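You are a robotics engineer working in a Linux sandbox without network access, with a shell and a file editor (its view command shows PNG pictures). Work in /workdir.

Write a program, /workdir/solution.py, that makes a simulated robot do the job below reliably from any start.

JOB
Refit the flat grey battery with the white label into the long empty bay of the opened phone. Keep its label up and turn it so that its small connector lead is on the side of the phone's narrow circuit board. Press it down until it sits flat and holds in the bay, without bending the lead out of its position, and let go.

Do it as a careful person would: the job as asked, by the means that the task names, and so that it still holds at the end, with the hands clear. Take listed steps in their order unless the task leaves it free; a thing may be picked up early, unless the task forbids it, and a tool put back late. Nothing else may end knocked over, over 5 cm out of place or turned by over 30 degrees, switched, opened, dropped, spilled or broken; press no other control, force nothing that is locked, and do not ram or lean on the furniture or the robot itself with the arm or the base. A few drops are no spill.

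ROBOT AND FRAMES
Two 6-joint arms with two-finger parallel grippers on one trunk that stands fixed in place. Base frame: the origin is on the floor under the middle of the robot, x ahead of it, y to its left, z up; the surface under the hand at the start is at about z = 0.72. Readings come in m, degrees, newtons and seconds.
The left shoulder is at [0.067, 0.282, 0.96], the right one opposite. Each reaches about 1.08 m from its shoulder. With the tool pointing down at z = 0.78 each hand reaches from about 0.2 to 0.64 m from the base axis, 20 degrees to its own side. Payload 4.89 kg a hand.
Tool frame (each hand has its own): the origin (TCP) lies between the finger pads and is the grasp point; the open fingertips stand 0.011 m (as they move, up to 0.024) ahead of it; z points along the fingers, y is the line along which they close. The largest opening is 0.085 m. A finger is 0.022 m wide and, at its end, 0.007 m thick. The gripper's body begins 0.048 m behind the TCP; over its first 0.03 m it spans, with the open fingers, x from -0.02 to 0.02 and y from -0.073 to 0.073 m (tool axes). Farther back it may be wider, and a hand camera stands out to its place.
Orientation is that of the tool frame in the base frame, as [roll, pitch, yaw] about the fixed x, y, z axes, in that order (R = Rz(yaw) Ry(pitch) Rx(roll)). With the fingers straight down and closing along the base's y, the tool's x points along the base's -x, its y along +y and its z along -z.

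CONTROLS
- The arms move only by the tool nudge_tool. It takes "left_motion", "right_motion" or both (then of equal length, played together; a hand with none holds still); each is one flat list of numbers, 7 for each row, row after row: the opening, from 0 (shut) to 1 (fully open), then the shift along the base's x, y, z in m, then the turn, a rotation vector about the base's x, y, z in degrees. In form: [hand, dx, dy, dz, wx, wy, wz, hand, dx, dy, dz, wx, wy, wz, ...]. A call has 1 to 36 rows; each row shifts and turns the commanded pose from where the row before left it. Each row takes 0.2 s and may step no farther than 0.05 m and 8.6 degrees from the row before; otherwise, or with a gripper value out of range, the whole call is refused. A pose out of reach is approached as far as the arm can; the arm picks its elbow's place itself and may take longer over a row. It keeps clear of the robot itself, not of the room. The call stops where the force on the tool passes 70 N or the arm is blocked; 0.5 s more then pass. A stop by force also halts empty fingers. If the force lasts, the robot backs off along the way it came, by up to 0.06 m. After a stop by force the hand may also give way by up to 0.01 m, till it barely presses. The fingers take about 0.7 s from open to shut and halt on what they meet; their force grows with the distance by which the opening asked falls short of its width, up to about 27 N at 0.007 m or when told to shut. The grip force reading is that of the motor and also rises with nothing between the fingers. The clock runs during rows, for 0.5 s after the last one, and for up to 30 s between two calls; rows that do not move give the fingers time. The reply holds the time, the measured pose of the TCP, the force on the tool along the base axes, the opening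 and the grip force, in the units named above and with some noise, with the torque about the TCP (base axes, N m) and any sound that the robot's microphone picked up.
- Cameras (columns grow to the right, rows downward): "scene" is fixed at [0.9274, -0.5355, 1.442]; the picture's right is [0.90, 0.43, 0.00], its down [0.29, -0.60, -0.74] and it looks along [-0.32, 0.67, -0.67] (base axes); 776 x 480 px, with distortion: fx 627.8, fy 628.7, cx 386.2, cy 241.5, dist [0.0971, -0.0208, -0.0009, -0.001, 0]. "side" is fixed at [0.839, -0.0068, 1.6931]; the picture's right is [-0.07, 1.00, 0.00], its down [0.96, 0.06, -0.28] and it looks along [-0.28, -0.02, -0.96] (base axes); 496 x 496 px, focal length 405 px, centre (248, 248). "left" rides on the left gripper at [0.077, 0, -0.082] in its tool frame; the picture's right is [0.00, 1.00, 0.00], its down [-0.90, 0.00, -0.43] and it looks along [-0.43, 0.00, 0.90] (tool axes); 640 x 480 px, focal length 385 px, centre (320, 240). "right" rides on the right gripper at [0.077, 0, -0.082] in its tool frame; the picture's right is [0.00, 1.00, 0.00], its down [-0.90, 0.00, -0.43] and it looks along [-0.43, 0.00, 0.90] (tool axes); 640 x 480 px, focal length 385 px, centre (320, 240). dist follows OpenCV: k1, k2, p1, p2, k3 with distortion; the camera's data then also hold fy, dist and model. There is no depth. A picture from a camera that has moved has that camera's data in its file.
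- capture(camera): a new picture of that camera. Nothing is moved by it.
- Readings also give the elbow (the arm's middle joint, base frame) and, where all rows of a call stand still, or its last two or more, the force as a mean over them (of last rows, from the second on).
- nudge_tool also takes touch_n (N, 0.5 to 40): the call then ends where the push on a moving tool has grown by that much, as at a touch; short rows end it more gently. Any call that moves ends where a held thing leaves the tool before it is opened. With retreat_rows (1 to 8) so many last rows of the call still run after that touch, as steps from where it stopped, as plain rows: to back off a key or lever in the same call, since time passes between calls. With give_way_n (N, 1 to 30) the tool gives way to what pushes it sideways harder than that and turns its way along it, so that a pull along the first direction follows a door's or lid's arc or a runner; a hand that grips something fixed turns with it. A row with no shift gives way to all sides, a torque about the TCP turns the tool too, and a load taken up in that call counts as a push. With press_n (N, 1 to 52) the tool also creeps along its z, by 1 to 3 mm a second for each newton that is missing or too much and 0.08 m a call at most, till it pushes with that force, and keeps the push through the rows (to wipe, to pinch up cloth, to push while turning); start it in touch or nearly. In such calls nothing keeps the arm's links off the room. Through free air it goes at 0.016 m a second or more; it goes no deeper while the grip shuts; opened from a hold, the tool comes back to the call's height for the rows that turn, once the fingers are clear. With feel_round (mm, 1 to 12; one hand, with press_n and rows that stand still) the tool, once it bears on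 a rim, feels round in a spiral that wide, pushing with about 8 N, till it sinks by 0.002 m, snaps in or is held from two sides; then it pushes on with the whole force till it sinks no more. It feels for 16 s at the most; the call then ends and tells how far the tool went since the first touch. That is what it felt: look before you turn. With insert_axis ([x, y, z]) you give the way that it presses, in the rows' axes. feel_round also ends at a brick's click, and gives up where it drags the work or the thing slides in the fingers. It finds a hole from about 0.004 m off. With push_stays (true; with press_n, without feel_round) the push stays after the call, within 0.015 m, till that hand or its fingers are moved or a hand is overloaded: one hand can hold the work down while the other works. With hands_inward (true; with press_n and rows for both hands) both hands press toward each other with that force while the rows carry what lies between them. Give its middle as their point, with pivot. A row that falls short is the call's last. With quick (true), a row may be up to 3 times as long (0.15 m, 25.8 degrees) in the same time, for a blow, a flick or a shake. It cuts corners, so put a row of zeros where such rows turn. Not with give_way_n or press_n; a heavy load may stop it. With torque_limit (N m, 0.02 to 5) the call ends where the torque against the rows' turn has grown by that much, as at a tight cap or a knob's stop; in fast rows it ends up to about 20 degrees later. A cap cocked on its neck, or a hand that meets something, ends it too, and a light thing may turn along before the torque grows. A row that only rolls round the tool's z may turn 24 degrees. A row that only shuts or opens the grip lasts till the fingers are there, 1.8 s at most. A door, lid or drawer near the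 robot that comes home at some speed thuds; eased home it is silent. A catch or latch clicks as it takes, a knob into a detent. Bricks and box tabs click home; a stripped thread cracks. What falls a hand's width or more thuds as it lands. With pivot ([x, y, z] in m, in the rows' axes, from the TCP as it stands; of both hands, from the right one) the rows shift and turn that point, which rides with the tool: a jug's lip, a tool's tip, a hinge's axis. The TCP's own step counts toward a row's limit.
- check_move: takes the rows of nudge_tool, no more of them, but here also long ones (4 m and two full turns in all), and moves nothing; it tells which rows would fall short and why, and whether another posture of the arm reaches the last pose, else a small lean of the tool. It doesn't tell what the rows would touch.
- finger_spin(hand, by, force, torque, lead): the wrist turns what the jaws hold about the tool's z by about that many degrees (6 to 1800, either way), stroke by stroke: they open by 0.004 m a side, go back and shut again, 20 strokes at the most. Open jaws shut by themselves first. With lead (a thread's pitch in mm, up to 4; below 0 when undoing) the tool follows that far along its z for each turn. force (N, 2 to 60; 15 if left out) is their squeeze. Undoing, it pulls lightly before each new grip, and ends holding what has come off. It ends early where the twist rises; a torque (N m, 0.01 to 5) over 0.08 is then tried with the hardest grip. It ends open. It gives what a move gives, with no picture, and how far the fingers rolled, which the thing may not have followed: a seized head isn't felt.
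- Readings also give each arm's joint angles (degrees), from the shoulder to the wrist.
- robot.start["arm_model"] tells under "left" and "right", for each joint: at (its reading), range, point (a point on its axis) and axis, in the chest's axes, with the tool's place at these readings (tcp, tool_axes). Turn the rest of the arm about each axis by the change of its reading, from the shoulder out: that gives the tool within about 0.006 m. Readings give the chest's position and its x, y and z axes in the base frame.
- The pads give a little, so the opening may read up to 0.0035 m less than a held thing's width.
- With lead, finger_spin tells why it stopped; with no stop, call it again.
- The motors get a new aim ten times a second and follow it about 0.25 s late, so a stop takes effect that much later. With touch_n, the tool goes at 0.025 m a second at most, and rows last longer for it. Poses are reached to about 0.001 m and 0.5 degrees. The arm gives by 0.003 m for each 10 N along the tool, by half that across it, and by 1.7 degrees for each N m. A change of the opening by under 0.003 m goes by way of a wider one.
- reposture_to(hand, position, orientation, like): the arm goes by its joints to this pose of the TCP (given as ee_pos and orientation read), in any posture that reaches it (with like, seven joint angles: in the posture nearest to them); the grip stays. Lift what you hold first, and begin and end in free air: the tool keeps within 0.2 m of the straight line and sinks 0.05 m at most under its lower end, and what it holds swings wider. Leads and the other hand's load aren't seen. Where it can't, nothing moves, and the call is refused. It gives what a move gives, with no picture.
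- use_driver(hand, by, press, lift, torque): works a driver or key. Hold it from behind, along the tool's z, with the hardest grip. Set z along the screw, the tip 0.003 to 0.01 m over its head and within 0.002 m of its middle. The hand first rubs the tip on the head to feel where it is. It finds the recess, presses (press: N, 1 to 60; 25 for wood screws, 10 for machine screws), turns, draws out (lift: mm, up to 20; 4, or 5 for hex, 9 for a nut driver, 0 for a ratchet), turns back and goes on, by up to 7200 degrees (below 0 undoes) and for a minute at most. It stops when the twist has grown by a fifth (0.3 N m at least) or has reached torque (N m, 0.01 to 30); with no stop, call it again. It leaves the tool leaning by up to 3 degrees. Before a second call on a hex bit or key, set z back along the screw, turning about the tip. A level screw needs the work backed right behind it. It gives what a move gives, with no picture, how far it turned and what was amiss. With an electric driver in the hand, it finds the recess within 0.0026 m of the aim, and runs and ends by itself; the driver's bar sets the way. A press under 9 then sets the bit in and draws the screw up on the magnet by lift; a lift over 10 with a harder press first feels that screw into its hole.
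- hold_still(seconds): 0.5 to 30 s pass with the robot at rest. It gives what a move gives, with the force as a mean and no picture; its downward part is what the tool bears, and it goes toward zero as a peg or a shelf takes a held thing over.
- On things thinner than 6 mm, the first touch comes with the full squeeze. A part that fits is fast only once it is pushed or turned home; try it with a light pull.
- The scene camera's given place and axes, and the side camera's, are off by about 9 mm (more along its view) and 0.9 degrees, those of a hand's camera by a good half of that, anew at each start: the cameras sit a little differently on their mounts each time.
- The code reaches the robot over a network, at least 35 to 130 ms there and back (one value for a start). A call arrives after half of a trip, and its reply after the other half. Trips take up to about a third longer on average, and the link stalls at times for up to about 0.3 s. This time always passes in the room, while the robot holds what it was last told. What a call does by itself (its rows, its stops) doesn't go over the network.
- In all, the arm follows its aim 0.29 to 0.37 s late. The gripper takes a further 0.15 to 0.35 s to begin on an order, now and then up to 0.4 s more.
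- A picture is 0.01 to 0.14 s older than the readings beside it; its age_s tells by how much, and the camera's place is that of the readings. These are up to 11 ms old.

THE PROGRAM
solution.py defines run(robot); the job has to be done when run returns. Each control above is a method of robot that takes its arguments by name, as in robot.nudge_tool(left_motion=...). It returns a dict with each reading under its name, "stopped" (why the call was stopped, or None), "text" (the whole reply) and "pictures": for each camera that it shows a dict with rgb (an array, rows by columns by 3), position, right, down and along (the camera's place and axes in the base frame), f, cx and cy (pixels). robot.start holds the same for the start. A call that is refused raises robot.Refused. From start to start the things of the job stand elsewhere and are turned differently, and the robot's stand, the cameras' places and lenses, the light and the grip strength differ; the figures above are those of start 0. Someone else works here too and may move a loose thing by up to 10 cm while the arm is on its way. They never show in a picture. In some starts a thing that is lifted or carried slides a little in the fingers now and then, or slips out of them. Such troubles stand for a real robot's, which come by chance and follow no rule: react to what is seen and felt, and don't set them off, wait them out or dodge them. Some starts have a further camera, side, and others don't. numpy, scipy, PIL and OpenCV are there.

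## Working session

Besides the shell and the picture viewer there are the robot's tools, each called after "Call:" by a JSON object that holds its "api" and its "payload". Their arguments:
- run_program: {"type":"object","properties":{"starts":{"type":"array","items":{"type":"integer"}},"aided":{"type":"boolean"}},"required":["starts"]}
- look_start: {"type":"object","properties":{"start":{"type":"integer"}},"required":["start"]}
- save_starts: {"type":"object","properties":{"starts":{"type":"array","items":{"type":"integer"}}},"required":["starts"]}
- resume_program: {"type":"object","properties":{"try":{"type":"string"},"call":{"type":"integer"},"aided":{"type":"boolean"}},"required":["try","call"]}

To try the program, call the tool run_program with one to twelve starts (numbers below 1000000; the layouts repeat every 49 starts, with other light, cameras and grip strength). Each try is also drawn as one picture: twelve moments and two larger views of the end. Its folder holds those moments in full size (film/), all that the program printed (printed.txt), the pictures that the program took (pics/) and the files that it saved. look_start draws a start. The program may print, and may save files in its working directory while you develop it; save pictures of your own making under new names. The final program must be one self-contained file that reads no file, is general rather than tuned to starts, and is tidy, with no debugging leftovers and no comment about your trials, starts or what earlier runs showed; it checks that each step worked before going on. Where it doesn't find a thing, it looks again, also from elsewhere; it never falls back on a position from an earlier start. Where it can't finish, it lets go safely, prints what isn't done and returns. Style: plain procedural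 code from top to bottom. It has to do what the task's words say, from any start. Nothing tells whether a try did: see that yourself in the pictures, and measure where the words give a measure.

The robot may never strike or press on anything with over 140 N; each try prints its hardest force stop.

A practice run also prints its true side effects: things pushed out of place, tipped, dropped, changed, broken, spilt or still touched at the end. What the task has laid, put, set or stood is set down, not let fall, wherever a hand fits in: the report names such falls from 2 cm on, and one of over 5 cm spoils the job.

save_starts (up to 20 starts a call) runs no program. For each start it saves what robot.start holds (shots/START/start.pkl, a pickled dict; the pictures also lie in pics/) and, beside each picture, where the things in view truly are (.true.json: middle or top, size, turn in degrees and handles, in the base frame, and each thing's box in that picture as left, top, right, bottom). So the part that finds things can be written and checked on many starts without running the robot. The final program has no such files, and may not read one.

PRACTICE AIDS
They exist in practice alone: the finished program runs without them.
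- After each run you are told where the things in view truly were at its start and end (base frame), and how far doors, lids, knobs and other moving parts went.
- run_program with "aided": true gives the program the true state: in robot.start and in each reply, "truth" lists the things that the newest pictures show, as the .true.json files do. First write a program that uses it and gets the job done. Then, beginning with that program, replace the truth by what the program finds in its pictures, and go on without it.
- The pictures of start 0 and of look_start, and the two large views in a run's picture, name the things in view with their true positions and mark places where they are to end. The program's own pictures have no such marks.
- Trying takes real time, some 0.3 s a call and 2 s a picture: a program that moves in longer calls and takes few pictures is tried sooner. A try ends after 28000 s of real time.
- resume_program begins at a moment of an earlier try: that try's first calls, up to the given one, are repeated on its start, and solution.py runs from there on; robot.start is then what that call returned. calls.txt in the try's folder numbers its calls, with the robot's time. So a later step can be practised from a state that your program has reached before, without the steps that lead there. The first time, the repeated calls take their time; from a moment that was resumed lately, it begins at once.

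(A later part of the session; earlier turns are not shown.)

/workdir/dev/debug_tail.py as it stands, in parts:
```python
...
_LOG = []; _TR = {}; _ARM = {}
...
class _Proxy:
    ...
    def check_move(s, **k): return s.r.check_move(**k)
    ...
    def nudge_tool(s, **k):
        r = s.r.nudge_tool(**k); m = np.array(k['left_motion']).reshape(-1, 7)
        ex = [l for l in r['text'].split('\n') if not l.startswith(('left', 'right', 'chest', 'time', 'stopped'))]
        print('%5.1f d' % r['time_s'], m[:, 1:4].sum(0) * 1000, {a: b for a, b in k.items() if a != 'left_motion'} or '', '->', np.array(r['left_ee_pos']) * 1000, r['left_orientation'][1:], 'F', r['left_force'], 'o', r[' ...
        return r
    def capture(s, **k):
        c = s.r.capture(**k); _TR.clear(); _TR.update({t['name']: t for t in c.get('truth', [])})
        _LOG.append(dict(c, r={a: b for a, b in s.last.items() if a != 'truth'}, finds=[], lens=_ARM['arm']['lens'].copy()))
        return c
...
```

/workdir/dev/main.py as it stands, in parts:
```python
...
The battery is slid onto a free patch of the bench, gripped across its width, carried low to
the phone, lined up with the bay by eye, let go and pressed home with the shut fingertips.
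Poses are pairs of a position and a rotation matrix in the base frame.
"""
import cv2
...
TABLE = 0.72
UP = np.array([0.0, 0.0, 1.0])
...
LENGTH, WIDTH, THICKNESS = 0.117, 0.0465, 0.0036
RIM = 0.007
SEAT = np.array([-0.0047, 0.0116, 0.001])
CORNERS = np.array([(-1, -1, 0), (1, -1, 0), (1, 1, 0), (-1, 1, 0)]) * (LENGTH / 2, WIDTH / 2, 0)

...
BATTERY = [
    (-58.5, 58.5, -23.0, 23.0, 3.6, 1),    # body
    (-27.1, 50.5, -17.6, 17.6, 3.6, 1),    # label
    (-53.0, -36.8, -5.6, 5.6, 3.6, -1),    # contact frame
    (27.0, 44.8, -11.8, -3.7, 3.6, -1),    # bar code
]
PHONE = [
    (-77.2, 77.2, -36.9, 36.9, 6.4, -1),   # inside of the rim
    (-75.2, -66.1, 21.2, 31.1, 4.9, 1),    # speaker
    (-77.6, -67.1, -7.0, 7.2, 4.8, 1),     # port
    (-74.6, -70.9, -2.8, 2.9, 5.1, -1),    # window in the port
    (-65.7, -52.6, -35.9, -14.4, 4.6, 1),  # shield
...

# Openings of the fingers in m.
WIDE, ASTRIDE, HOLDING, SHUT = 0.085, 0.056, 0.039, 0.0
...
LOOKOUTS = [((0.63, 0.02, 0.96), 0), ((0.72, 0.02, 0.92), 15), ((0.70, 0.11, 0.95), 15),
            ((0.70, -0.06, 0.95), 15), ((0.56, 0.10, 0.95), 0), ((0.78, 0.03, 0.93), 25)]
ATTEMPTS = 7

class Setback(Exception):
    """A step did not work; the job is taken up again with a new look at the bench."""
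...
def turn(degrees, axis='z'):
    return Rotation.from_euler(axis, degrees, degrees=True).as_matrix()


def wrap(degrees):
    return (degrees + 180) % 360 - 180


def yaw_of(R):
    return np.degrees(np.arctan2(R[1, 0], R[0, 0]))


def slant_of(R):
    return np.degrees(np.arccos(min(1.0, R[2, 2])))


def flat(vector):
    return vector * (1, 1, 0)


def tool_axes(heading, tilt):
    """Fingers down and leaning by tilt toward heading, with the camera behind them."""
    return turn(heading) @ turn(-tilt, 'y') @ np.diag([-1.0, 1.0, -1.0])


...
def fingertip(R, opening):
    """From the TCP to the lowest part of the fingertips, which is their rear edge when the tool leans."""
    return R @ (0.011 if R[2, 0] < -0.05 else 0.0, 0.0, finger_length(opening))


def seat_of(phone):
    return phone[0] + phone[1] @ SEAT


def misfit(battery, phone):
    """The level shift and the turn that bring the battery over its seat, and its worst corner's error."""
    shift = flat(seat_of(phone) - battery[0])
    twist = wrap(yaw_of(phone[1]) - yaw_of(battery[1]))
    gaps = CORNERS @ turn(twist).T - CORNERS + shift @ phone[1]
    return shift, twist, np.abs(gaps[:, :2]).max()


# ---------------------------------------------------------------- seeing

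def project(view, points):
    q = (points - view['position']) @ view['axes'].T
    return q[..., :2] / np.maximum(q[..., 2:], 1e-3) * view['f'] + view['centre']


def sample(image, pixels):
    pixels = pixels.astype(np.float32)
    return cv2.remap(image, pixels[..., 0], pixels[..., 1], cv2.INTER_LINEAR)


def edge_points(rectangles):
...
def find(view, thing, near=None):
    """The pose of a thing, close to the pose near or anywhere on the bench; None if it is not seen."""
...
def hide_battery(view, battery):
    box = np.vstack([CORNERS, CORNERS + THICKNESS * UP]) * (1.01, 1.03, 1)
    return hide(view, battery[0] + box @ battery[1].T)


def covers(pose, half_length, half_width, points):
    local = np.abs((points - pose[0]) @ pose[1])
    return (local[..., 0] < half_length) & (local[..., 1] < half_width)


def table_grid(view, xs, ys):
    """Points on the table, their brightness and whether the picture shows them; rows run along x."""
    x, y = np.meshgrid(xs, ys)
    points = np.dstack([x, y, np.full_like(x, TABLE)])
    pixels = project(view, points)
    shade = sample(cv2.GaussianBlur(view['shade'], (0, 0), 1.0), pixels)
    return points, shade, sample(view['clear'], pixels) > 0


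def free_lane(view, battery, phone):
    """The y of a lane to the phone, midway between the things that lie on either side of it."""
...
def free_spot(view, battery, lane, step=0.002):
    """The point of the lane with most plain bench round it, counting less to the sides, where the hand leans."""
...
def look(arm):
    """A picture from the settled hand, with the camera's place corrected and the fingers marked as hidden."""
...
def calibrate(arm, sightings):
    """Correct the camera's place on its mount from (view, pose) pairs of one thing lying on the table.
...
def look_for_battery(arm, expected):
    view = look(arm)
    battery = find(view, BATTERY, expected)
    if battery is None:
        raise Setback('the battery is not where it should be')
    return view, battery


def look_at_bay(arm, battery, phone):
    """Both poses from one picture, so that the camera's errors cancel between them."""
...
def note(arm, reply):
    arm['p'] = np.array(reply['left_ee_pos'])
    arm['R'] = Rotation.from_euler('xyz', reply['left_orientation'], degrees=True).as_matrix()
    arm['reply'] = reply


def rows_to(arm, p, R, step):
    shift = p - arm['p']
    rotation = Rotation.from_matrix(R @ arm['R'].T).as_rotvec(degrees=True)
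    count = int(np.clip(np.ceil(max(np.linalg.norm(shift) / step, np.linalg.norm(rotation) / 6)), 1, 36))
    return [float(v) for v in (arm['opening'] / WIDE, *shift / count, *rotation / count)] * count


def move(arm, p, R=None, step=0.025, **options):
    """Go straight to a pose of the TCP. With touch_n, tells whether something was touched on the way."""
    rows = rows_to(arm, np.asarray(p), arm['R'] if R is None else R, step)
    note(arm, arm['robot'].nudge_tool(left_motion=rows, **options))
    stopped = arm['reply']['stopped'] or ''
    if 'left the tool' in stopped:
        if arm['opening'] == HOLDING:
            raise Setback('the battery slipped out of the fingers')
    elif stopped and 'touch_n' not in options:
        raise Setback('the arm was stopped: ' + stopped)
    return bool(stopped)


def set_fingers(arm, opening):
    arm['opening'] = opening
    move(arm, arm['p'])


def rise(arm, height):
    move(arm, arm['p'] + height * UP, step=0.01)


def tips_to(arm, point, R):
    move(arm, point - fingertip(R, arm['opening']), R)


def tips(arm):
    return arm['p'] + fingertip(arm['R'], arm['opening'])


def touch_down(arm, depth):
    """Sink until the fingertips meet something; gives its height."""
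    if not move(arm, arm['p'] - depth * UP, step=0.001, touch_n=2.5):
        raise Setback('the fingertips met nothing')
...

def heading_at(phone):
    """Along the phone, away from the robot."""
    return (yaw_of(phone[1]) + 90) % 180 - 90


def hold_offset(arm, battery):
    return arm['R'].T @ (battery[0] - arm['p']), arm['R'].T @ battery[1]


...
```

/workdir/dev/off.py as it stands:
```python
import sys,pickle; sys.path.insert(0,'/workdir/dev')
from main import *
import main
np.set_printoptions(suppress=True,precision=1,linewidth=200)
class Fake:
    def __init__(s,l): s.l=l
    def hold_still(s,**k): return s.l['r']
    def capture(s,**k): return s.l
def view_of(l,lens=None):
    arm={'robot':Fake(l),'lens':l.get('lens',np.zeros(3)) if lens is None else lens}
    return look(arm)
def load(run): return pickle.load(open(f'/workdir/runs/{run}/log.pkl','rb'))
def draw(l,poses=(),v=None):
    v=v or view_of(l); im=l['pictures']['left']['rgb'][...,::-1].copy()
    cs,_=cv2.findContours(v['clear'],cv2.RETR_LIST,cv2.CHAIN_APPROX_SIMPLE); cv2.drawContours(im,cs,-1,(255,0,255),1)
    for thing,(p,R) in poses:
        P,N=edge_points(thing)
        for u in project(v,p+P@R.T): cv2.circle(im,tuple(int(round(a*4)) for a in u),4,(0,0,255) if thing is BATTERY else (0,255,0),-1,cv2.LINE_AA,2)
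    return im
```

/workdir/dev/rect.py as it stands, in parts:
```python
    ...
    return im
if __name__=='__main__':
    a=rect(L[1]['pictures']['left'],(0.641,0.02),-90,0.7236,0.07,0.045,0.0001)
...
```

Call:
{"api": "resume_program", "payload": {"try": "014_start3", "call": 32, "aided": true}}

```text
start 3: the program ran to its end; ended at 159 s after 72 calls; force stops 0; side effects: none; picture: runs/021_start3/film.png
truly, at the start (base frame, m): opened phone middle [0.872, 0.015, 0.723], turned 165.0 degrees; alcohol bottle cap middle [0.35, -0.1, 0.822], turned 90.0 degrees; glass screen guard middle [0.602, 0.271, 0.72], turned 142.0 degrees; alcohol bottle middle [0.35, -0.1, 0.766], turned 90.0 degrees; plastic spudger middle [0.45, 0.3, 0.723], turned 90.0 degrees; sealed cleaner tin middle [0.679, 0.174, 0.788], turned 83.0 degrees; navy curtain middle [0.574, -0.382, 1.033], its own corners [[0.555, -0.549, 0.153], [0.583, -0.208, 0.154], [0.587, -0.205, 1.91], [0.569, -0.55, 1.91]], 2% lying open; lamp lower arm middle [0.789, 0.308, 0.942], turned to -0.0 degrees (shut -15.0, open 35.0); repair book cover middle [0.595, 0.438, 0.734], turned to -0.0 degrees (shut 0.0, open 180.0); repair book middle [0.595, 0.438, 0.727], turned 86.0 degrees; white wiping rag middle [0.693, 0.313, 0.724], its own corners [[0.693, 0.215, 0.721], [0.628, 0.307, 0.721], [0.696, 0.407, 0.721], [0.631, 0.321, 0.723]], 58% lying open; phone display middle [0.727, 0.168, 0.792], turned 173.0 degrees; lamp swivel middle [0.768, 0.338, 0.767], turned to -0.0 degrees (shut -70.0, open 70.0); nipper handle middle [0.736, 0.24, 0.728], turned to -0.0 degrees (shut 0.0, open 28.0); parts case handle middle [0.365, 0.05, 0.806], turned to -0.0 degrees (shut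 0.0, open 178.0); black flex board middle [0.758, 0.237, 0.721], turned 90.0 degrees
truly, at the end (base frame, m): opened phone middle [0.871, 0.014, 0.723], turned 166.0 degrees; phone battery middle [0.872, 0.002, 0.723], turned 164.0 degrees; phone battery lead middle [0.908, 0.027, 0.725], turned to 7.1 degrees (shut 0.0, open 95.0); board screw middle [0.842, 0.04, 0.723], turned 166.0 degrees; board screw middle [0.805, 0.003, 0.724], turned 166.0 degrees; antenna plate middle [0.805, 0.029, 0.725], turned 166.0 degrees; tiny screw middle [0.81, 0.05, 0.725], turned 166.0 degrees; board screw middle [0.795, 0.008, 0.724], turned 166.0 degrees; camera bracket middle [0.813, 0.056, 0.725], turned 166.0 degrees; rear camera module middle [0.816, 0.055, 0.723], turned 166.0 degrees; tiny screw middle [0.815, 0.063, 0.725], turned 166.0 degrees; sim card middle [0.815, -0.127, 0.747], turned 96.0 degrees; sim tray middle [0.811, -0.127, 0.746], turned 96.0 degrees; phone case middle [0.816, -0.13, 0.749], turned 133.0 degrees; opening pick middle [0.822, 0.133, 0.72], turned 78.0 degrees; tissue pack middle [0.823, -0.141, 0.732], turned 83.0 degrees
truly, parts that move: lamp lower arm turns from -15 (shut) to 35 (open) degrees: -0 at the start, -0 to -0 on the way, -0 at the end; repair book cover turns from 0 (shut) to 180 (open) degrees: -0 at the start, -0 to -0 on the way, -0 at the end; lamp swivel turns from -70 (shut) to 70 (open) degrees: -0 at the start, -0 to -0 on the way, -0 at the end; nipper handle turns from 0 (shut) to 28 (open) degrees: -0 at the start, -0 to -0 on the way, -0 at the end; parts case handle turns from 0 (shut) to 178 (open) degrees: -0 at the start, -0 to -0 on the way, -0 at the end; phone battery lead turns from 0 (shut) to 95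 (open) degrees: -0 at the start, -0 to 7.1 on the way, 7.1 at the end; driver swivel cap turns from 0 (shut) to 360 (open) degrees: 0 at the start, 0 to 0 on the way, 0 at the end
 0 off [-39.4 -12.1] twist 8.1 worst 43.3 dz 6.6 rot [-0.1  0.2] | P [0.872, 0.015] 165.0 B [0.832, 0.001, 0.728] 0 lead -0.0
    at 0.035 touch 729.8 asked [ 0. 17.] tips moved [ 1.4 16.1 -1.3] F [-0.9, -1.2, 2.7]
 1 off [-38.6   2.5] twist 5.6 worst 41.1 dz 6.3 rot [0.  0.2] | P [0.872, 0.015] 165.0 B [0.837, 0.015, 0.728] 0 lead 7.1
    at -0.035 touch 729.8 asked [ 0.  -5.9] tips moved [ 0.3 -4.6 -0.1] F [0.3, 1.1, 4.0]
 2 off [-38.2  -2.2] twist 5.3 worst 40.6 dz 6.7 rot [-0.1  0.1] | P [0.872, 0.015] 165.0 B [0.836, 0.01, 0.728] 0 lead 7.1
    at 0.035 touch 728.9 asked [-0.   5.5] tips moved [ 0.2  5.2 -0.5] F [0.4, -0.7, 2.6]
 3 off [-38.5   2. ] twist 4.1 worst 40.3 dz 6.2 rot [-0.1  0.3] | P [0.872, 0.015] 165.0 B [0.837, 0.014, 0.728] 0 lead 7.1
    at -0.035 touch 729.7 asked [ 0.  -4.5] tips moved [ 1.3 -3.8 -0.5] F [0.5, 1.0, 4.5]
 4 off [-37.5   0.4] twist 2.5 worst 38.6 dz 3.9 rot [-0.  -2.7] | P [0.872, 0.015] 166.0 B [0.837, 0.012, 0.726] 3 lead 7.1
    at 0.0 touch 727.6 asked [37.5 -0.4] tips moved [36.8 -0.4 -1.5] F [-1.0, 0.7, 1.8]
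 5 off [-6.3  0. ] twist 1.8 worst 7.0 dz 3.2 rot [-0.1 -1.8] | P [0.872, 0.015] 166.0 B [0.868, 0.004, 0.725] 2 lead 7.1
    at 0.0 touch 726.0 asked [ 6.3 -0. ] tips moved [ 6.  -0.5 -0.2] F [-0.4, 0.4, 2.4]
 6 off [0.2 0.2] twist 1.6 worst 1.8 dz 2.4 rot [-0.3  0.1] | P [0.871, 0.015] 166.0 B [0.872, 0.002, 0.724] 0 lead 7.1
    at -0.035 touch 725.8 asked [ 0.  -1.2] tips moved [ 0.2 -0.5 -0.3] F [-0.7, 1.8, 5.0]
 7 off [-0.1 -0.2] twist 1.2 worst 1.4 dz 2.7 rot [-0.5 -0.1] | P [0.871, 0.015] 166.0 B [0.872, 0.002, 0.724] 0 lead 7.1
pressed
end off [-0.4  0. ] twist 1.2 worst 1.3 dz 1.6 rot [-0.2 -0. ] | P [0.871, 0.014] 166.0 B [0.872, 0.002, 0.723] 0 lead 7.1
```

```bash
cd /workdir; ls shots/7 shots/7/pics; python - <<'EOF'
import json,glob
T={}
for f in glob.glob('shots/7/pics/*.true.json'):
    d=json.load(open(f)); d=d if isinstance(d,list) else d.get('things',d)
    for t in d: T.setdefault(t['name'],t)
for n,t in T.items():
    c=t.get('centre')
    if c and c[0]>0.55 and -0.25<c[1]<0.25 and 'toothpick'!=n: print(n,c,t.get('size'),t.get('yaw'),t.get('foot_top_z'))
EOF
```

```text
shots/7:
pics
start.pkl

shots/7/pics:
000_left.json
000_left.png
000_left.true.json
000_right.json
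000_right.png
000_right.true.json
000_scene.json
000_scene.png
000_scene.true.json
000_side.json
000_side.png
000_side.true.json
opened phone [0.894, 0.017, 0.723] [0.159, 0.079, 0.007] 0.0 [0.72, 0.727]
sealed cleaner tin [0.729, 0.173, 0.788] [0.058, 0.04, 0.136] 83.0 [0.72, 0.856]
phone display [0.777, 0.167, 0.792] [0.157, 0.077, 0.002] 173.0 [0.72, 0.864]
```

```bash
cd /workdir/dev; cat > clear.py <<'EOF'
import json,glob,pickle,numpy as np,cv2,sys
from off import *
L=load('014_start3'); T3={}
for l in L:
    for t in l.get('truth',[]): T3.setdefault(t['name'],t)
tin3=np.array(T3['sealed cleaner tin']['centre'])
sh=np.array([0.729,0.173,0])-tin3*(1,1,0)
if __name__=='__main__':
  for n,t in T3.items():
    c=t.get('centre')
    if c and c[0]+sh[0]>0.5 and -0.25<c[1]<0.25 and n!='toothpick' and 'screw ' not in n+' ': print(n,(np.array(c)+sh).round(3).tolist(),t.get('size'),t.get('yaw'),t.get('foot_top_z'))
lay={}
for s in range(49):
    T={}
    for f in glob.glob(f'../shots/{s}/pics/*.true.json'):
        d=json.load(open(f)); d=d if isinstance(d,list) else d.get('things',d)
        for t in d: T.setdefault(t['name'],t)
    if 'opened phone' in T and 'sealed cleaner tin' in T:
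        o=np.array(T['sealed cleaner tin']['centre'])[:2]-(0.729,0.173)
        lay[s]=(np.array(T['opened phone']['centre'])[:2]-o,T['opened phone']['yaw'],o)
if __name__=='__main__':
  print(len(lay))
  im=np.full((900,900,3),255,np.uint8)
  def px(p): return np.c_[450-(np.array(p)[:,1])*2000, 850-(np.array(p)[:,0]-0.6)*2000].astype(np.int32)
  def rect(c,sz,yaw): return np.array(c[:2])+(np.array([(-1,-1),(1,-1),(1,1),(-1,1)])*np.array(sz[:2])/2)@turn(yaw)[:2,:2].T
  for n,t in T3.items():
    if t.get('size') and t.get('yaw') is not None and t.get('foot_top_z') and n not in('opened phone','phone battery') and t['size'][0]>0.02:
        r=rect(np.array(t['centre'])+sh,t['size'],t['yaw']); cv2.polylines(im,[px(r)],True,(0,0,255) if t['foot_top_z'][1]>0.735 else (0,160,0),1); cv2.putText(im,n,tuple(px(r).mean(0).astype(int).tolist()),0,0.35,(0,0,0))
  for s,(c,yaw,o) in lay.items():
    seat=c+(turn(yaw)@SEAT)[:2]; h=(yaw+90)%180-90
    w=seat-0.04*turn(h)[:2,0]
    cv2.line(im,tuple(px([seat])[0].tolist()),tuple(px([w])[0].tolist()),(255,0,0),1); cv2.putText(im,str(s),tuple(px([seat])[0].tolist()),0,0.35,(0,0,0))
  cv2.imwrite('m1.png',im)
EOF
python clear.py
```

```text
opened phone [0.922, 0.014, 0.723] [0.159, 0.079, 0.007] 165.0 [0.72, 0.727]
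sealed cleaner tin [0.729, 0.173, 0.788] [0.058, 0.04, 0.136] 83.0 [0.72, 0.856]
toothpick pot cap [0.759, -0.127, 0.784] [0.044, 0.043, 0.021] 90.0 [0.774, 0.795]
phone display [0.777, 0.167, 0.792] [0.157, 0.077, 0.002] 173.0 [0.72, 0.864]
phone battery lead [0.736, 0.046, 0.723] None None None
phone battery [0.77, 0.019, 0.722] [0.118, 0.047, 0.004] -90.0 [0.72, 0.724]
antenna plate [0.856, 0.029, 0.725] [0.01, 0.018, 0.0] 165.0 [0.725, 0.725]
camera bracket [0.864, 0.057, 0.725] [0.011, 0.018, 0.0] 165.0 [0.725, 0.726]
rear camera module [0.867, 0.056, 0.723] [0.015, 0.008, 0.004] 165.0 [0.721, 0.725]
toothpick pot [0.759, -0.127, 0.752] [0.037, 0.037, 0.064] 90.0 [0.72, 0.784]
sim card [0.865, -0.128, 0.747] [0.009, 0.012, 0.001] 96.0 [0.746, 0.747]
opening pick [0.872, 0.132, 0.72] [0.025, 0.025, 0.001] 78.0 [0.72, 0.721]
sim tray [0.861, -0.128, 0.746] [0.014, 0.019, 0.002] 96.0 [0.745, 0.747]
phone case [0.866, -0.131, 0.749] [0.163, 0.079, 0.01] 133.0 [0.743, 0.755]
tissue pack [0.873, -0.142, 0.732] [0.11, 0.15, 0.024] 83.0 [0.72, 0.744]
steel probe [0.861, 0.144, 0.722] [0.104, 0.003, 0.003] 60.0 [0.72, 0.723]
48
```

View /workdir/dev/m1.png

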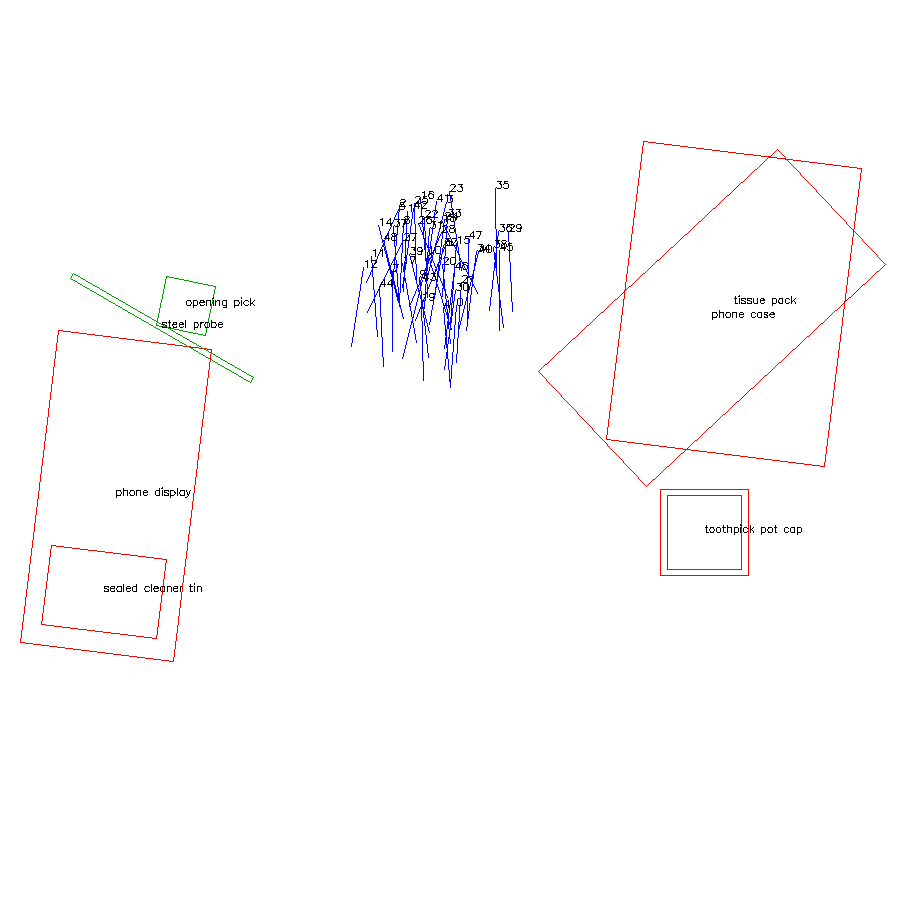

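```bash
cd /workdir/dev; cp main.py main_v1.py; python - <<'EOF'
s=open('main.py').read()
def sub(a,b,cnt=1):
    global s
    assert s.count(a)>=1,a
    s=s.replace(a,b) if cnt==0 else s.replace(a,b,cnt)
sub('''the phone, lined up with the bay by eye, let go and pressed home with the shut fingertips.
''','''the phone, lined up with the bay by eye, let go and pressed home with the shut fingertips.
If it slips on the way, the job goes on from where it is seen to lie.
''')
sub('''SEAT = np.array([-0.0047, 0.0116, 0.001])
''','''SEAT = np.array([-0.0047, 0.0116, 0.001])  # the battery's place in the phone
LEAD = np.array([-0.027, -0.033, 0.0036])  # the lead's place on the battery
''')
sub('ATTEMPTS = 7','ATTEMPTS = 20')
sub('''    return shift, twist, np.abs(gaps[:, :2]).max()
''','''    return shift, twist, np.abs(gaps[:, :2]).max()


def lies_near_bay(battery, phone):
    """Whether the battery lies on the phone so that a short slide brings it into the bay."""
    shift, twist, _ = misfit(battery, phone)
    return abs(shift @ phone[1][:, 0]) < 0.045 and abs(twist) < 25 and covers(phone, 0.08, 0.04, battery[0])


def lies_in_bay(battery, phone):
    error = misfit(battery, phone)[2]
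    height = (battery[0] - phone[0]) @ phone[1][:, 2]
    is_down = height < 0.0032 and slant_of(phone[1].T @ battery[1]) < 1.0
    return error < (0.0025 if is_down else 0.0012)
''')
cov=s[s.index('def covers('):s.index('def table_grid(')]
s=s.replace(cov,'')
sub('def seat_of(phone):',cov+'def seat_of(phone):')
head=s[s.index('def heading_at('):s.index('def hold_offset(')]
s=s.replace(head,'')
sub('def misfit(',head+'def misfit(')
i=s.index('def rows_to(')
s=s[:i]+'''def rows_to(arm, p, R, step):
    shift = p - arm['p']
    rotation = Rotation.from_matrix(R @ arm['R'].T).as_rotvec(degrees=True)
    count = int(np.clip(np.ceil(max(np.linalg.norm(shift) / step, np.linalg.norm(rotation) / 6)), 1, 32))
    return [float(v) for v in (arm['opening'] / WIDE, *shift / count, *rotation / count)] * count


def move(arm, p, R=None, step=0.025, **options):
    """Go straight to a pose of the TCP. With touch_n, tells whether something was touched on the way."""
    rows = rows_to(arm, np.asarray(p), arm['R'] if R is None else R, step)
    if 'press_n' in options:
        rows = [rows[0], 0, 0, 0, 0, 0, 0] * 4 + rows  # the push builds up before the hand sets off
    note(arm, arm['robot'].nudge_tool(left_motion=rows, **options))
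    stopped = arm['reply']['stopped'] or ''
    if 'left the tool' in stopped:
        if arm['opening'] == HOLDING:
            raise Setback('the battery slipped out of the fingers')
    elif stopped and 'touch_n' not in options:
        raise Setback('the arm was stopped: ' + stopped)
    return bool(stopped)


def set_fingers(arm, opening):
    arm['opening'] = opening
    move(arm, arm['p'])


def rise(arm, height):
    move(arm, arm['p'] + height * UP, step=0.01)


def tips_to(arm, point, R, opening):
    arm['opening'] = opening
    move(arm, point - fingertip(R, opening), R)


def tips(arm):
    return arm['p'] + fingertip(arm['R'], arm['opening'])


def touch_down(arm, depth):
    """Sink until the fingertips meet something; gives its height."""
    if not move(arm, arm['p'] - depth * UP, step=0.001, touch_n=2.5):
        raise Setback('the fingertips met nothing')
    return tips(arm)[2]


def slide(arm, point, way, R, twist=0.0):
    """Press lightly on a point of the battery with the shut fingertips, and shift and turn it."""
    tips_to(arm, flat(point) + (TABLE + 0.022) * UP, R, SHUT)
    touch_down(arm, 0.026)
    R = turn(twist) @ R
    move(arm, tips(arm) + flat(way) - fingertip(R, SHUT), R, step=0.002, press_n=3.5)
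    rise(arm, 0.015)


def tilt_to_reach(arm, point, heading, least):
    """The smallest tilt with which the fingertips reach a little past a point."""
    for tilt in sorted({least, 12, 14, 16, 18, 20, 22, 24}):
        R = tool_axes(heading, tilt)
        rows = rows_to(arm, point + (0.02, 0, 0.02) - fingertip(R, WIDTH), R, 0.05)
        if 'fall short' not in arm['robot'].check_move(left_motion=rows)['text']:
            return tilt
    return 26


def axes_at(arm, point, phone):
    """The tool's axes for work at a point of the phone."""
    return tool_axes(heading_at(phone), tilt_to_reach(arm, point, heading_at(phone), least=12))


def hold_offset(arm, battery):
    return arm['R'].T @ (battery[0] - arm['p']), arm['R'].T @ battery[1]


def held_pose(arm, offset):
    return arm['p'] + arm['R'] @ offset[0], arm['R'] @ offset[1]


def carry(arm, offset, point, yaw, height, step=0.02, **options):
    """Bring the held battery over a point and turn it to yaw, at a height above where it was picked up."""
    R = turn(wrap(yaw - yaw_of(held_pose(arm, offset)[1]))) @ arm['R']
    return move(arm, flat(point - R @ offset[0]) + (arm['pick'][2] + height) * UP, R, step, **options)


# ---------------------------------------------------------------- the steps of the job

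def survey(arm):
    """Find the battery, the phone and a free spot in line with it, from as many lookouts as it takes."""
    views, battery, phone = [], None, None
    for place, tilt in LOOKOUTS:
        move(arm, place, tool_axes(0, tilt), step=0.035)
        if arm['opening'] != WIDE:
            set_fingers(arm, WIDE)
        view = look(arm)
        views.append(view)
        battery = find(view, BATTERY) or battery
        if tilt > 0:
            seen = find(hide_battery(view, battery) if battery else view, PHONE)
            if seen:
                phone, phone_view = seen, view
        if battery and phone:
            lane = free_lane(phone_view, battery, phone)
            for view in views:
                spot = free_spot(view, battery, lane)
                if spot is not None:
                    return battery, phone, spot
    missing = 'the battery' if battery is None else 'the phone' if phone is None else 'a free spot'
    raise Setback(missing + ' was not found')


def place_to_pick(battery, phone, spot):
    """The free spot; but a battery that needs no more turning is taken wherever the lane is clear of the phone."""
    if abs(misfit(battery, phone)[1]) > 15:
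        return spot
    ahead = turn(heading_at(phone))[:, 0]
    room = ((phone[0] - spot) @ ahead - 0.148) / ahead[0]
    return spot + (max(0.0, min(battery[0][0] - spot[0], room)), 0, 0)


def slide_to(arm, battery, spot):
    """Slide the battery to where the hand has room round it; gives the last view and its pose in it."""
    R = tool_axes(0, tilt_to_reach(arm, battery[0], 0, least=0))
    for _ in range(4):
        tips_to(arm, flat(battery[0]) + (TABLE + 0.06) * UP, R, SHUT)
        view, battery = look_for_battery(arm, battery)
        way = flat(spot - battery[0])
        if np.linalg.norm(way) < 0.015 and slant_of(battery[1]) < 2:
            return view, battery
        lengthwise = battery[1][:, 0]
        slide(arm, battery[0] + lengthwise * np.clip(way @ lengthwise, -0.04, 0.04), way, R)
        battery = spot, turn(yaw_of(battery[1]))
    raise Setback('the battery did not slide')


def pick_up(arm, sighting, heading, tilt):
    """Grip the battery across its middle and lift it a little; gives its pose in the tool's frame."""
    battery = sighting[1]

    def straddle(height):
        along = heading + (yaw_of(battery[1]) - heading + 90) % 180 - 90
        point = flat(battery[0]) + turn(along) @ (-0.004, 0, TABLE + height)
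        tips_to(arm, point, tool_axes(along, tilt), ASTRIDE)

    straddle(0.05)
    battery = calibrate(arm, [sighting, look_for_battery(arm, battery)])
    straddle(0.02)
    _, battery = look_for_battery(arm, battery)
    straddle(0.01)
    touch_down(arm, 0.016)
    rise(arm, 0.0012)  # the fingertips swing down as they shut
    set_fingers(arm, HOLDING)
    arm['pick'] = arm['p']
    if abs(arm['reply']['left_opening'] - 0.0475) > 0.0013:
        raise Setback('the fingers did not get a good hold')
    offset = hold_offset(arm, battery)
    rise(arm, TRAVEL)
    _, battery = look_for_battery(arm, held_pose(arm, offset))
    if battery[0][2] < TABLE + 0.01 or slant_of(battery[1]) > 4:
        raise Setback('the battery did not come up level')
    return hold_offset(arm, battery)


def lay_in(arm, offset, phone, lane):
    """Carry the battery low to the bay, line it up just over the rim and let go."""
    for point in (arm['p'][0], lane, 0), (seat_of(phone)[0] - 0.04, lane, 0), seat_of(phone):
        carry(arm, offset, point, yaw_of(phone[1]), TRAVEL)
    is_low = False
    for tries in range(10):
        battery, phone = look_at_bay(arm, held_pose(arm, offset), phone)
        offset = hold_offset(arm, battery)
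        error = misfit(battery, phone)[2]
        if slant_of(phone[1].T @ battery[1]) > 5:
            raise Setback('the battery has tipped in the fingers')
        if is_low and error < 0.0009 + 0.0001 * tries:
            set_fingers(arm, ASTRIDE - 0.002)
            rise(arm, 0.015)
            return (seat_of(phone), phone[1]), phone
        is_low = error < 0.006
        carry(arm, offset, seat_of(phone), yaw_of(phone[1]), RIM + 0.005 if is_low else TRAVEL)
        if is_low and carry(arm, offset, seat_of(phone), yaw_of(phone[1]), RIM + 0.001, 0.002, touch_n=2.5):
            rise(arm, 0.0016)
    raise Setback('the battery could not be lined up with the bay')


def bring_to_bay(arm, battery, phone, spot):
    """Take the battery from the bench and lay it into the bay; gives both poses."""
    tilt = tilt_to_reach(arm, seat_of(phone), heading_at(phone), least=12)
    sighting = slide_to(arm, battery, place_to_pick(battery, phone, spot))
    yaw = yaw_of(sighting[1][1])
    heading = wrap(yaw - yaw_of(phone[1]) + heading_at(phone))
    if abs(heading) > 135:
        offset = pick_up(arm, sighting, wrap(heading + 180), tilt)
        carry(arm, offset, spot, yaw - np.sign(heading) * 90, TRAVEL)
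        raise Setback('the wrist cannot turn the battery round in one go')
    return lay_in(arm, pick_up(arm, sighting, heading, tilt), phone, spot[1])


def ease_in(arm, battery, phone):
    """Look whether the battery lies in the bay; if not, slide its ends into line and then slide it in."""
    R = axes_at(arm, seat_of(phone), phone)
    ends = np.array([(0.035, 0, 0), (-0.035, 0, 0)])
    for _ in range(15):
        tips_to(arm, flat(battery[0]) + (TABLE + 0.028) * UP, R, ASTRIDE)
        battery, phone = look_at_bay(arm, battery, phone)
        if lies_in_bay(battery, phone):
            return battery, phone
        if not lies_near_bay(battery, phone):
            break
        arm['jostled'] = True
        shift, twist, _ = misfit(battery, phone)
        lengthwise, crosswise, _ = phone[1].T
        points = battery[0] + ends @ battery[1].T
        gaps = (seat_of(phone) - points) @ crosswise
        worst = np.argmax(np.abs(gaps))
        if abs(gaps[worst]) < min(0.002, abs(shift @ lengthwise)):
            point, way = battery[0], shift
        elif gaps[0] * gaps[1] > 0 and np.abs(gaps).min() > 0.004:
            point, way = battery[0], crosswise * gaps.mean()
        else:
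            point, way = points[worst], crosswise * gaps[worst]
        slide(arm, point, way, axes_at(arm, point, phone), twist)
        battery = battery[0] + way, battery[1]
    raise Setback('the battery does not lie in the bay')


def press_home(arm, battery, phone):
    """Press on the battery's middle until it snaps in, and feel that it stays down."""
    tips_to(arm, flat(battery[0]) + (TABLE + 0.016) * UP, arm['R'], SHUT)
    before = touch_down(arm, 0.018)
    for force in (20, 30):
        move(arm, arm['p'] - 0.025 * UP, step=0.001, touch_n=force)
        arm['seated'] = 'snap' in arm['reply']['text']
        if arm['seated']:
            break
    rise(arm, 0.005)
    arm['seated'] |= before - touch_down(arm, 0.012) > 0.0008
    rise(arm, 0.015)
    if not arm['seated']:
        raise Setback('the battery did not snap in')


def smooth_lead(arm, battery, phone):
    """Lay the lead flat with a light touch, in case a slip or a slide has lifted it."""
    point = battery[0] + battery[1] @ LEAD
    tips_to(arm, flat(point) + (TABLE + 0.02) * UP, axes_at(arm, point, phone), SHUT)
    touch_down(arm, 0.02)
    rise(arm, 0.015)


def check_seated(arm, battery, phone):
    tips_to(arm, flat(battery[0]) + (TABLE + 0.028) * UP, arm['R'], ASTRIDE)
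    battery, phone = look_at_bay(arm, battery, phone)
    if misfit(battery, phone)[2] > 0.003 or slant_of(phone[1].T @ battery[1]) > 1.5:
        arm['seated'] = False
        raise Setback('the battery does not sit flat in the bay')


def let_go(arm):
    """Set down what is held where it was picked up, and lift the hand clear."""
    if arm['opening'] == HOLDING:
        if arm['reply']['left_opening'] > HOLDING + 0.004:
            x, y, z = arm['pick']
            rise(arm, max(0.0, z + TRAVEL - arm['p'][2]))
            move(arm, (arm['p'][0], y, arm['p'][2]))
            move(arm, (x, y, arm['p'][2]))
            move(arm, (x, y, z + 0.001), step=0.001, touch_n=2.5)
        set_fingers(arm, ASTRIDE)
    rise(arm, np.clip(0.96 - arm['p'][2], 0.0, 0.06))


def run(robot):
    arm = {'robot': robot, 'opening': WIDE, 'lens': np.zeros(3), 'jostled': False, 'seated': False}
    note(arm, robot.start)
    done = False
    for _ in range(ATTEMPTS):
        try:
            let_go(arm)
            battery, phone, spot = survey(arm)
            if not lies_near_bay(battery, phone):
                battery, phone = bring_to_bay(arm, battery, phone, spot)
            battery, phone = ease_in(arm, battery, phone)
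            if not arm['seated']:
                press_home(arm, battery, phone)
            if arm['jostled']:
                smooth_lead(arm, battery, phone)
            check_seated(arm, battery, phone)
            done = True
            break
        except (Setback, robot.Refused) as trouble:
            print('Setback:', trouble)
            arm['jostled'] |= arm['opening'] == HOLDING
    for _ in range(2):
        try:
            let_go(arm)
            move(arm, LOOKOUTS[1][0], tool_axes(0, 10))
            break
        except (Setback, robot.Refused) as trouble:
            print('Setback:', trouble)
    print('Done: the battery sits in the bay.' if done else 'Not done: the battery is not seated in the bay.')
'''
sub('''# Openings of the fingers in m.''','''TRAVEL = 0.015  # height of the carried battery over the bench

# Openings of the fingers in m.''')
open('main.py','w').write(s)
EOF
python -c "import main"; python - <<'EOF'
s=open('/workdir/dev/debug_tail.py').read()
s=s.replace("""        _LOG.append(dict(c, r=""","""        if 'phone battery lead' in _TR and _TR['phone battery lead'].get('now'): print('   LEAD', _TR['phone battery lead']['now'])
        _LOG.append(dict(c, r=""")
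s+='''
_slide = slide
def slide(arm, point, way, R, twist=0.0):
    print('   SLIDE at', point * 1000, 'way', way * 1000, 'twist %.1f' % twist); _slide(arm, point, way, R, twist)
'''
open('/workdir/dev/debug_tail.py','w').write(s)
EOF
cd ..; cat dev/main.py dev/debug_tail.py > solution.py
```

```text
(no output)
```

Call:
{"api": "run_program", "payload": {"starts": [1,38], "aided": true}}

```text
start 1: the program ran to its end; ended at 114 s after 81 calls; force stops 0; side effects: none; picture: runs/022_start1/film.png
truly, at the start (base frame, m): opened phone middle [0.965, -0.017, 0.723], turned 177.0 degrees; navy curtain middle [0.674, -0.432, 1.033], its own corners [[0.654, -0.6, 0.153], [0.684, -0.259, 0.154], [0.687, -0.255, 1.91], [0.669, -0.6, 1.91]], 2% lying open; alcohol bottle cap middle [0.45, -0.15, 0.822], turned 90.0 degrees; plastic spudger middle [0.55, 0.25, 0.723], turned 90.0 degrees; glass screen guard middle [0.702, 0.221, 0.72], turned 142.0 degrees; repair book cover middle [0.695, 0.388, 0.734], turned to -0.0 degrees (shut 0.0, open 180.0); lamp lower arm middle [0.889, 0.258, 0.942], turned to -0.0 degrees (shut -15.0, open 35.0); repair book middle [0.695, 0.388, 0.727], turned 86.0 degrees; sealed cleaner tin middle [0.779, 0.123, 0.788], turned 83.0 degrees; white wiping rag middle [0.793, 0.263, 0.724], its own corners [[0.793, 0.164, 0.721], [0.729, 0.256, 0.721], [0.796, 0.357, 0.721], [0.731, 0.271, 0.723]], 58% lying open; alcohol bottle middle [0.45, -0.15, 0.766], turned 90.0 degrees; toothpick pot cap middle [0.809, -0.176, 0.784], turned 90.0 degrees; phone display middle [0.827, 0.117, 0.792], turned 173.0 degrees; lamp swivel middle [0.868, 0.288, 0.767], turned to -0.0 degrees (shut -70.0, open 70.0); toothpick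 middle [0.8, -0.179, 0.753], turned 90.0 degrees; toothpick pot middle [0.809, -0.176, 0.752], turned 90.0 degrees
truly, at the end (base frame, m): opened phone middle [0.966, -0.018, 0.723], turned 177.0 degrees; sealed cleaner tin middle [0.779, 0.123, 0.788], turned 83.0 degrees; phone display middle [0.827, 0.117, 0.792], turned 173.0 degrees; navy curtain middle [0.674, -0.432, 1.033], its own corners [[0.654, -0.6, 0.153], [0.684, -0.259, 0.154], [0.687, -0.255, 1.91], [0.669, -0.6, 1.91]], 2% lying open; alcohol bottle cap middle [0.45, -0.15, 0.822], turned 90.0 degrees; toothpick pot cap middle [0.809, -0.176, 0.784], turned 90.0 degrees; teal precision screwdriver middle [0.55, 0.056, 0.728], turned 90.0 degrees; driver swivel cap middle [0.55, -0.013, 0.726], turned to 0.0 degrees (shut 0.0, open 360.0); tiny screw middle [0.9, 0.005, 0.725], turned 177.0 degrees; camera bracket middle [0.901, 0.012, 0.725], turned 177.0 degrees; tiny screw middle [0.901, 0.019, 0.725], turned 177.0 degrees; antenna plate middle [0.899, -0.016, 0.725], turned 177.0 degrees; board screw middle [0.893, -0.038, 0.724], turned 177.0 degrees; rear camera module middle [0.904, 0.012, 0.723], turned 177.0 degrees; toothpick middle [0.8, -0.179, 0.753], turned 90.0 degrees; toothpick middle [0.806, -0.18, 0.753], turned 90.0 degrees
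truly, parts that move: repair book cover turns from 0 (shut) to 180 (open) degrees: -0 at the start, -0 to -0 on the way, -0 at the end; lamp lower arm turns from -15 (shut) to 35 (open) degrees: -0 at the start, -0 to -0 on the way, -0 at the end; lamp swivel turns from -70 (shut) to 70 (open) degrees: -0 at the start, -0 to -0 on the way, -0 at the end; parts case handle turns from 0 (shut) to 178 (open) degrees: -0 at the start, -0 to -0 on the way, -0 at the end; parts case latch turns from 0 (shut) to 80 (open) degrees: 0 at the start, 0 to 0 on the way, 0 at the end; parts case lid turns from 0 (shut) to 100 (open) degrees: -0 at the start, -0 to -0 on the way, -0 at the end; driver swivel cap turns from 0 (shut) to 360 (open) degrees: 0 at the start, 0 to 0 on the way, 0 at the end; phone battery lead turns from 0 (shut) to 95 (open) degrees: -0 at the start, -0 to -0 on the way, -0 at the end
Done: the battery sits in the bay.

start 38: the program ran to its end; ended at 99 s after 71 calls; force stops 0; side effects: none; picture: runs/022_start38/film.png
truly, at the start (base frame, m): opened phone middle [0.945, 0.039, 0.723], turned -173.0 degrees; navy curtain middle [0.674, -0.332, 1.033], its own corners [[0.654, -0.499, 0.153], [0.683, -0.158, 0.154], [0.687, -0.155, 1.91], [0.669, -0.5, 1.91]], 2% lying open; alcohol bottle cap middle [0.45, -0.05, 0.822], turned 90.0 degrees; plastic spudger middle [0.55, 0.35, 0.723], turned 90.0 degrees; parts case handle middle [0.465, 0.1, 0.806], turned to -0.0 degrees (shut 0.0, open 178.0); parts case lid middle [0.45, 0.1, 0.792], turned to -0.0 degrees (shut 0.0, open 100.0); alcohol bottle middle [0.45, -0.05, 0.766], turned 90.0 degrees; teal precision screwdriver middle [0.55, 0.156, 0.728], turned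 90.0 degrees; parts case latch middle [0.492, 0.1, 0.756], turned to 0.0 degrees (shut 0.0, open 80.0); glass screen guard middle [0.702, 0.321, 0.72], turned 142.0 degrees; rosin block middle [0.446, 0.122, 0.731], turned 95.0 degrees; aluminium parts case middle [0.45, 0.1, 0.745], turned 90.0 degrees; driver swivel cap middle [0.55, 0.087, 0.726], turned to 0.0 degrees (shut 0.0, open 360.0); sealed cleaner tin middle [0.779, 0.223, 0.788], turned 83.0 degrees; spare flex board middle [0.438, 0.076, 0.736], turned 113.0 degrees; amber tape roll middle [0.444, 0.074, 0.729], turned 87.0 degrees
truly, at the end (base frame, m): opened phone middle [0.945, 0.039, 0.723], turned -173.0 degrees; toothpick pot cap middle [0.809, -0.076, 0.784], turned 90.0 degrees; toothpick middle [0.805, -0.065, 0.753], turned 90.0 degrees; toothpick middle [0.804, -0.072, 0.753], turned 90.0 degrees; navy curtain middle [0.674, -0.332, 1.033], its own corners [[0.654, -0.499, 0.153], [0.683, -0.158, 0.154], [0.687, -0.155, 1.91], [0.669, -0.5, 1.91]], 2% lying open; toothpick middle [0.8, -0.079, 0.753], turned 90.0 degrees; toothpick middle [0.809, -0.073, 0.753], turned 90.0 degrees; toothpick middle [0.806, -0.08, 0.753], turned 90.0 degrees; toothpick middle [0.818, -0.069, 0.753], turned 90.0 degrees; toothpick pot middle [0.809, -0.076, 0.752], turned 90.0 degrees; toothpick middle [0.819, -0.077, 0.753], turned 90.0 degrees; toothpick middle [0.814, -0.086, 0.753], turned 90.0 degrees; alcohol bottle cap middle [0.45, -0.05, 0.822], turned 90.0 degrees; tiny screw middle [0.876, 0.05, 0.725], turned -173.0 degrees; antenna plate middle [0.878, 0.029, 0.725], turned -173.0 degrees; sealed cleaner tin middle [0.779, 0.223, 0.788], turned 83.0 degrees
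truly, parts that move: parts case handle turns from 0 (shut) to 178 (open) degrees: -0 at the start, -0 to -0 on the way, -0 at the end; parts case lid turns from 0 (shut) to 100 (open) degrees: -0 at the start, -0 to -0 on the way, -0 at the end; parts case latch turns from 0 (shut) to 80 (open) degrees: 0 at the start, 0 to 0 on the way, 0 at the end; driver swivel cap turns from 0 (shut) to 360 (open) degrees: 0 at the start, 0 to 0 on the way, 0 at the end; phone battery lead turns from 0 (shut) to 95 (open) degrees: -0 at the start, -0 to -0 on the way, -0 at the end
Done: the battery sits in the bay.
```

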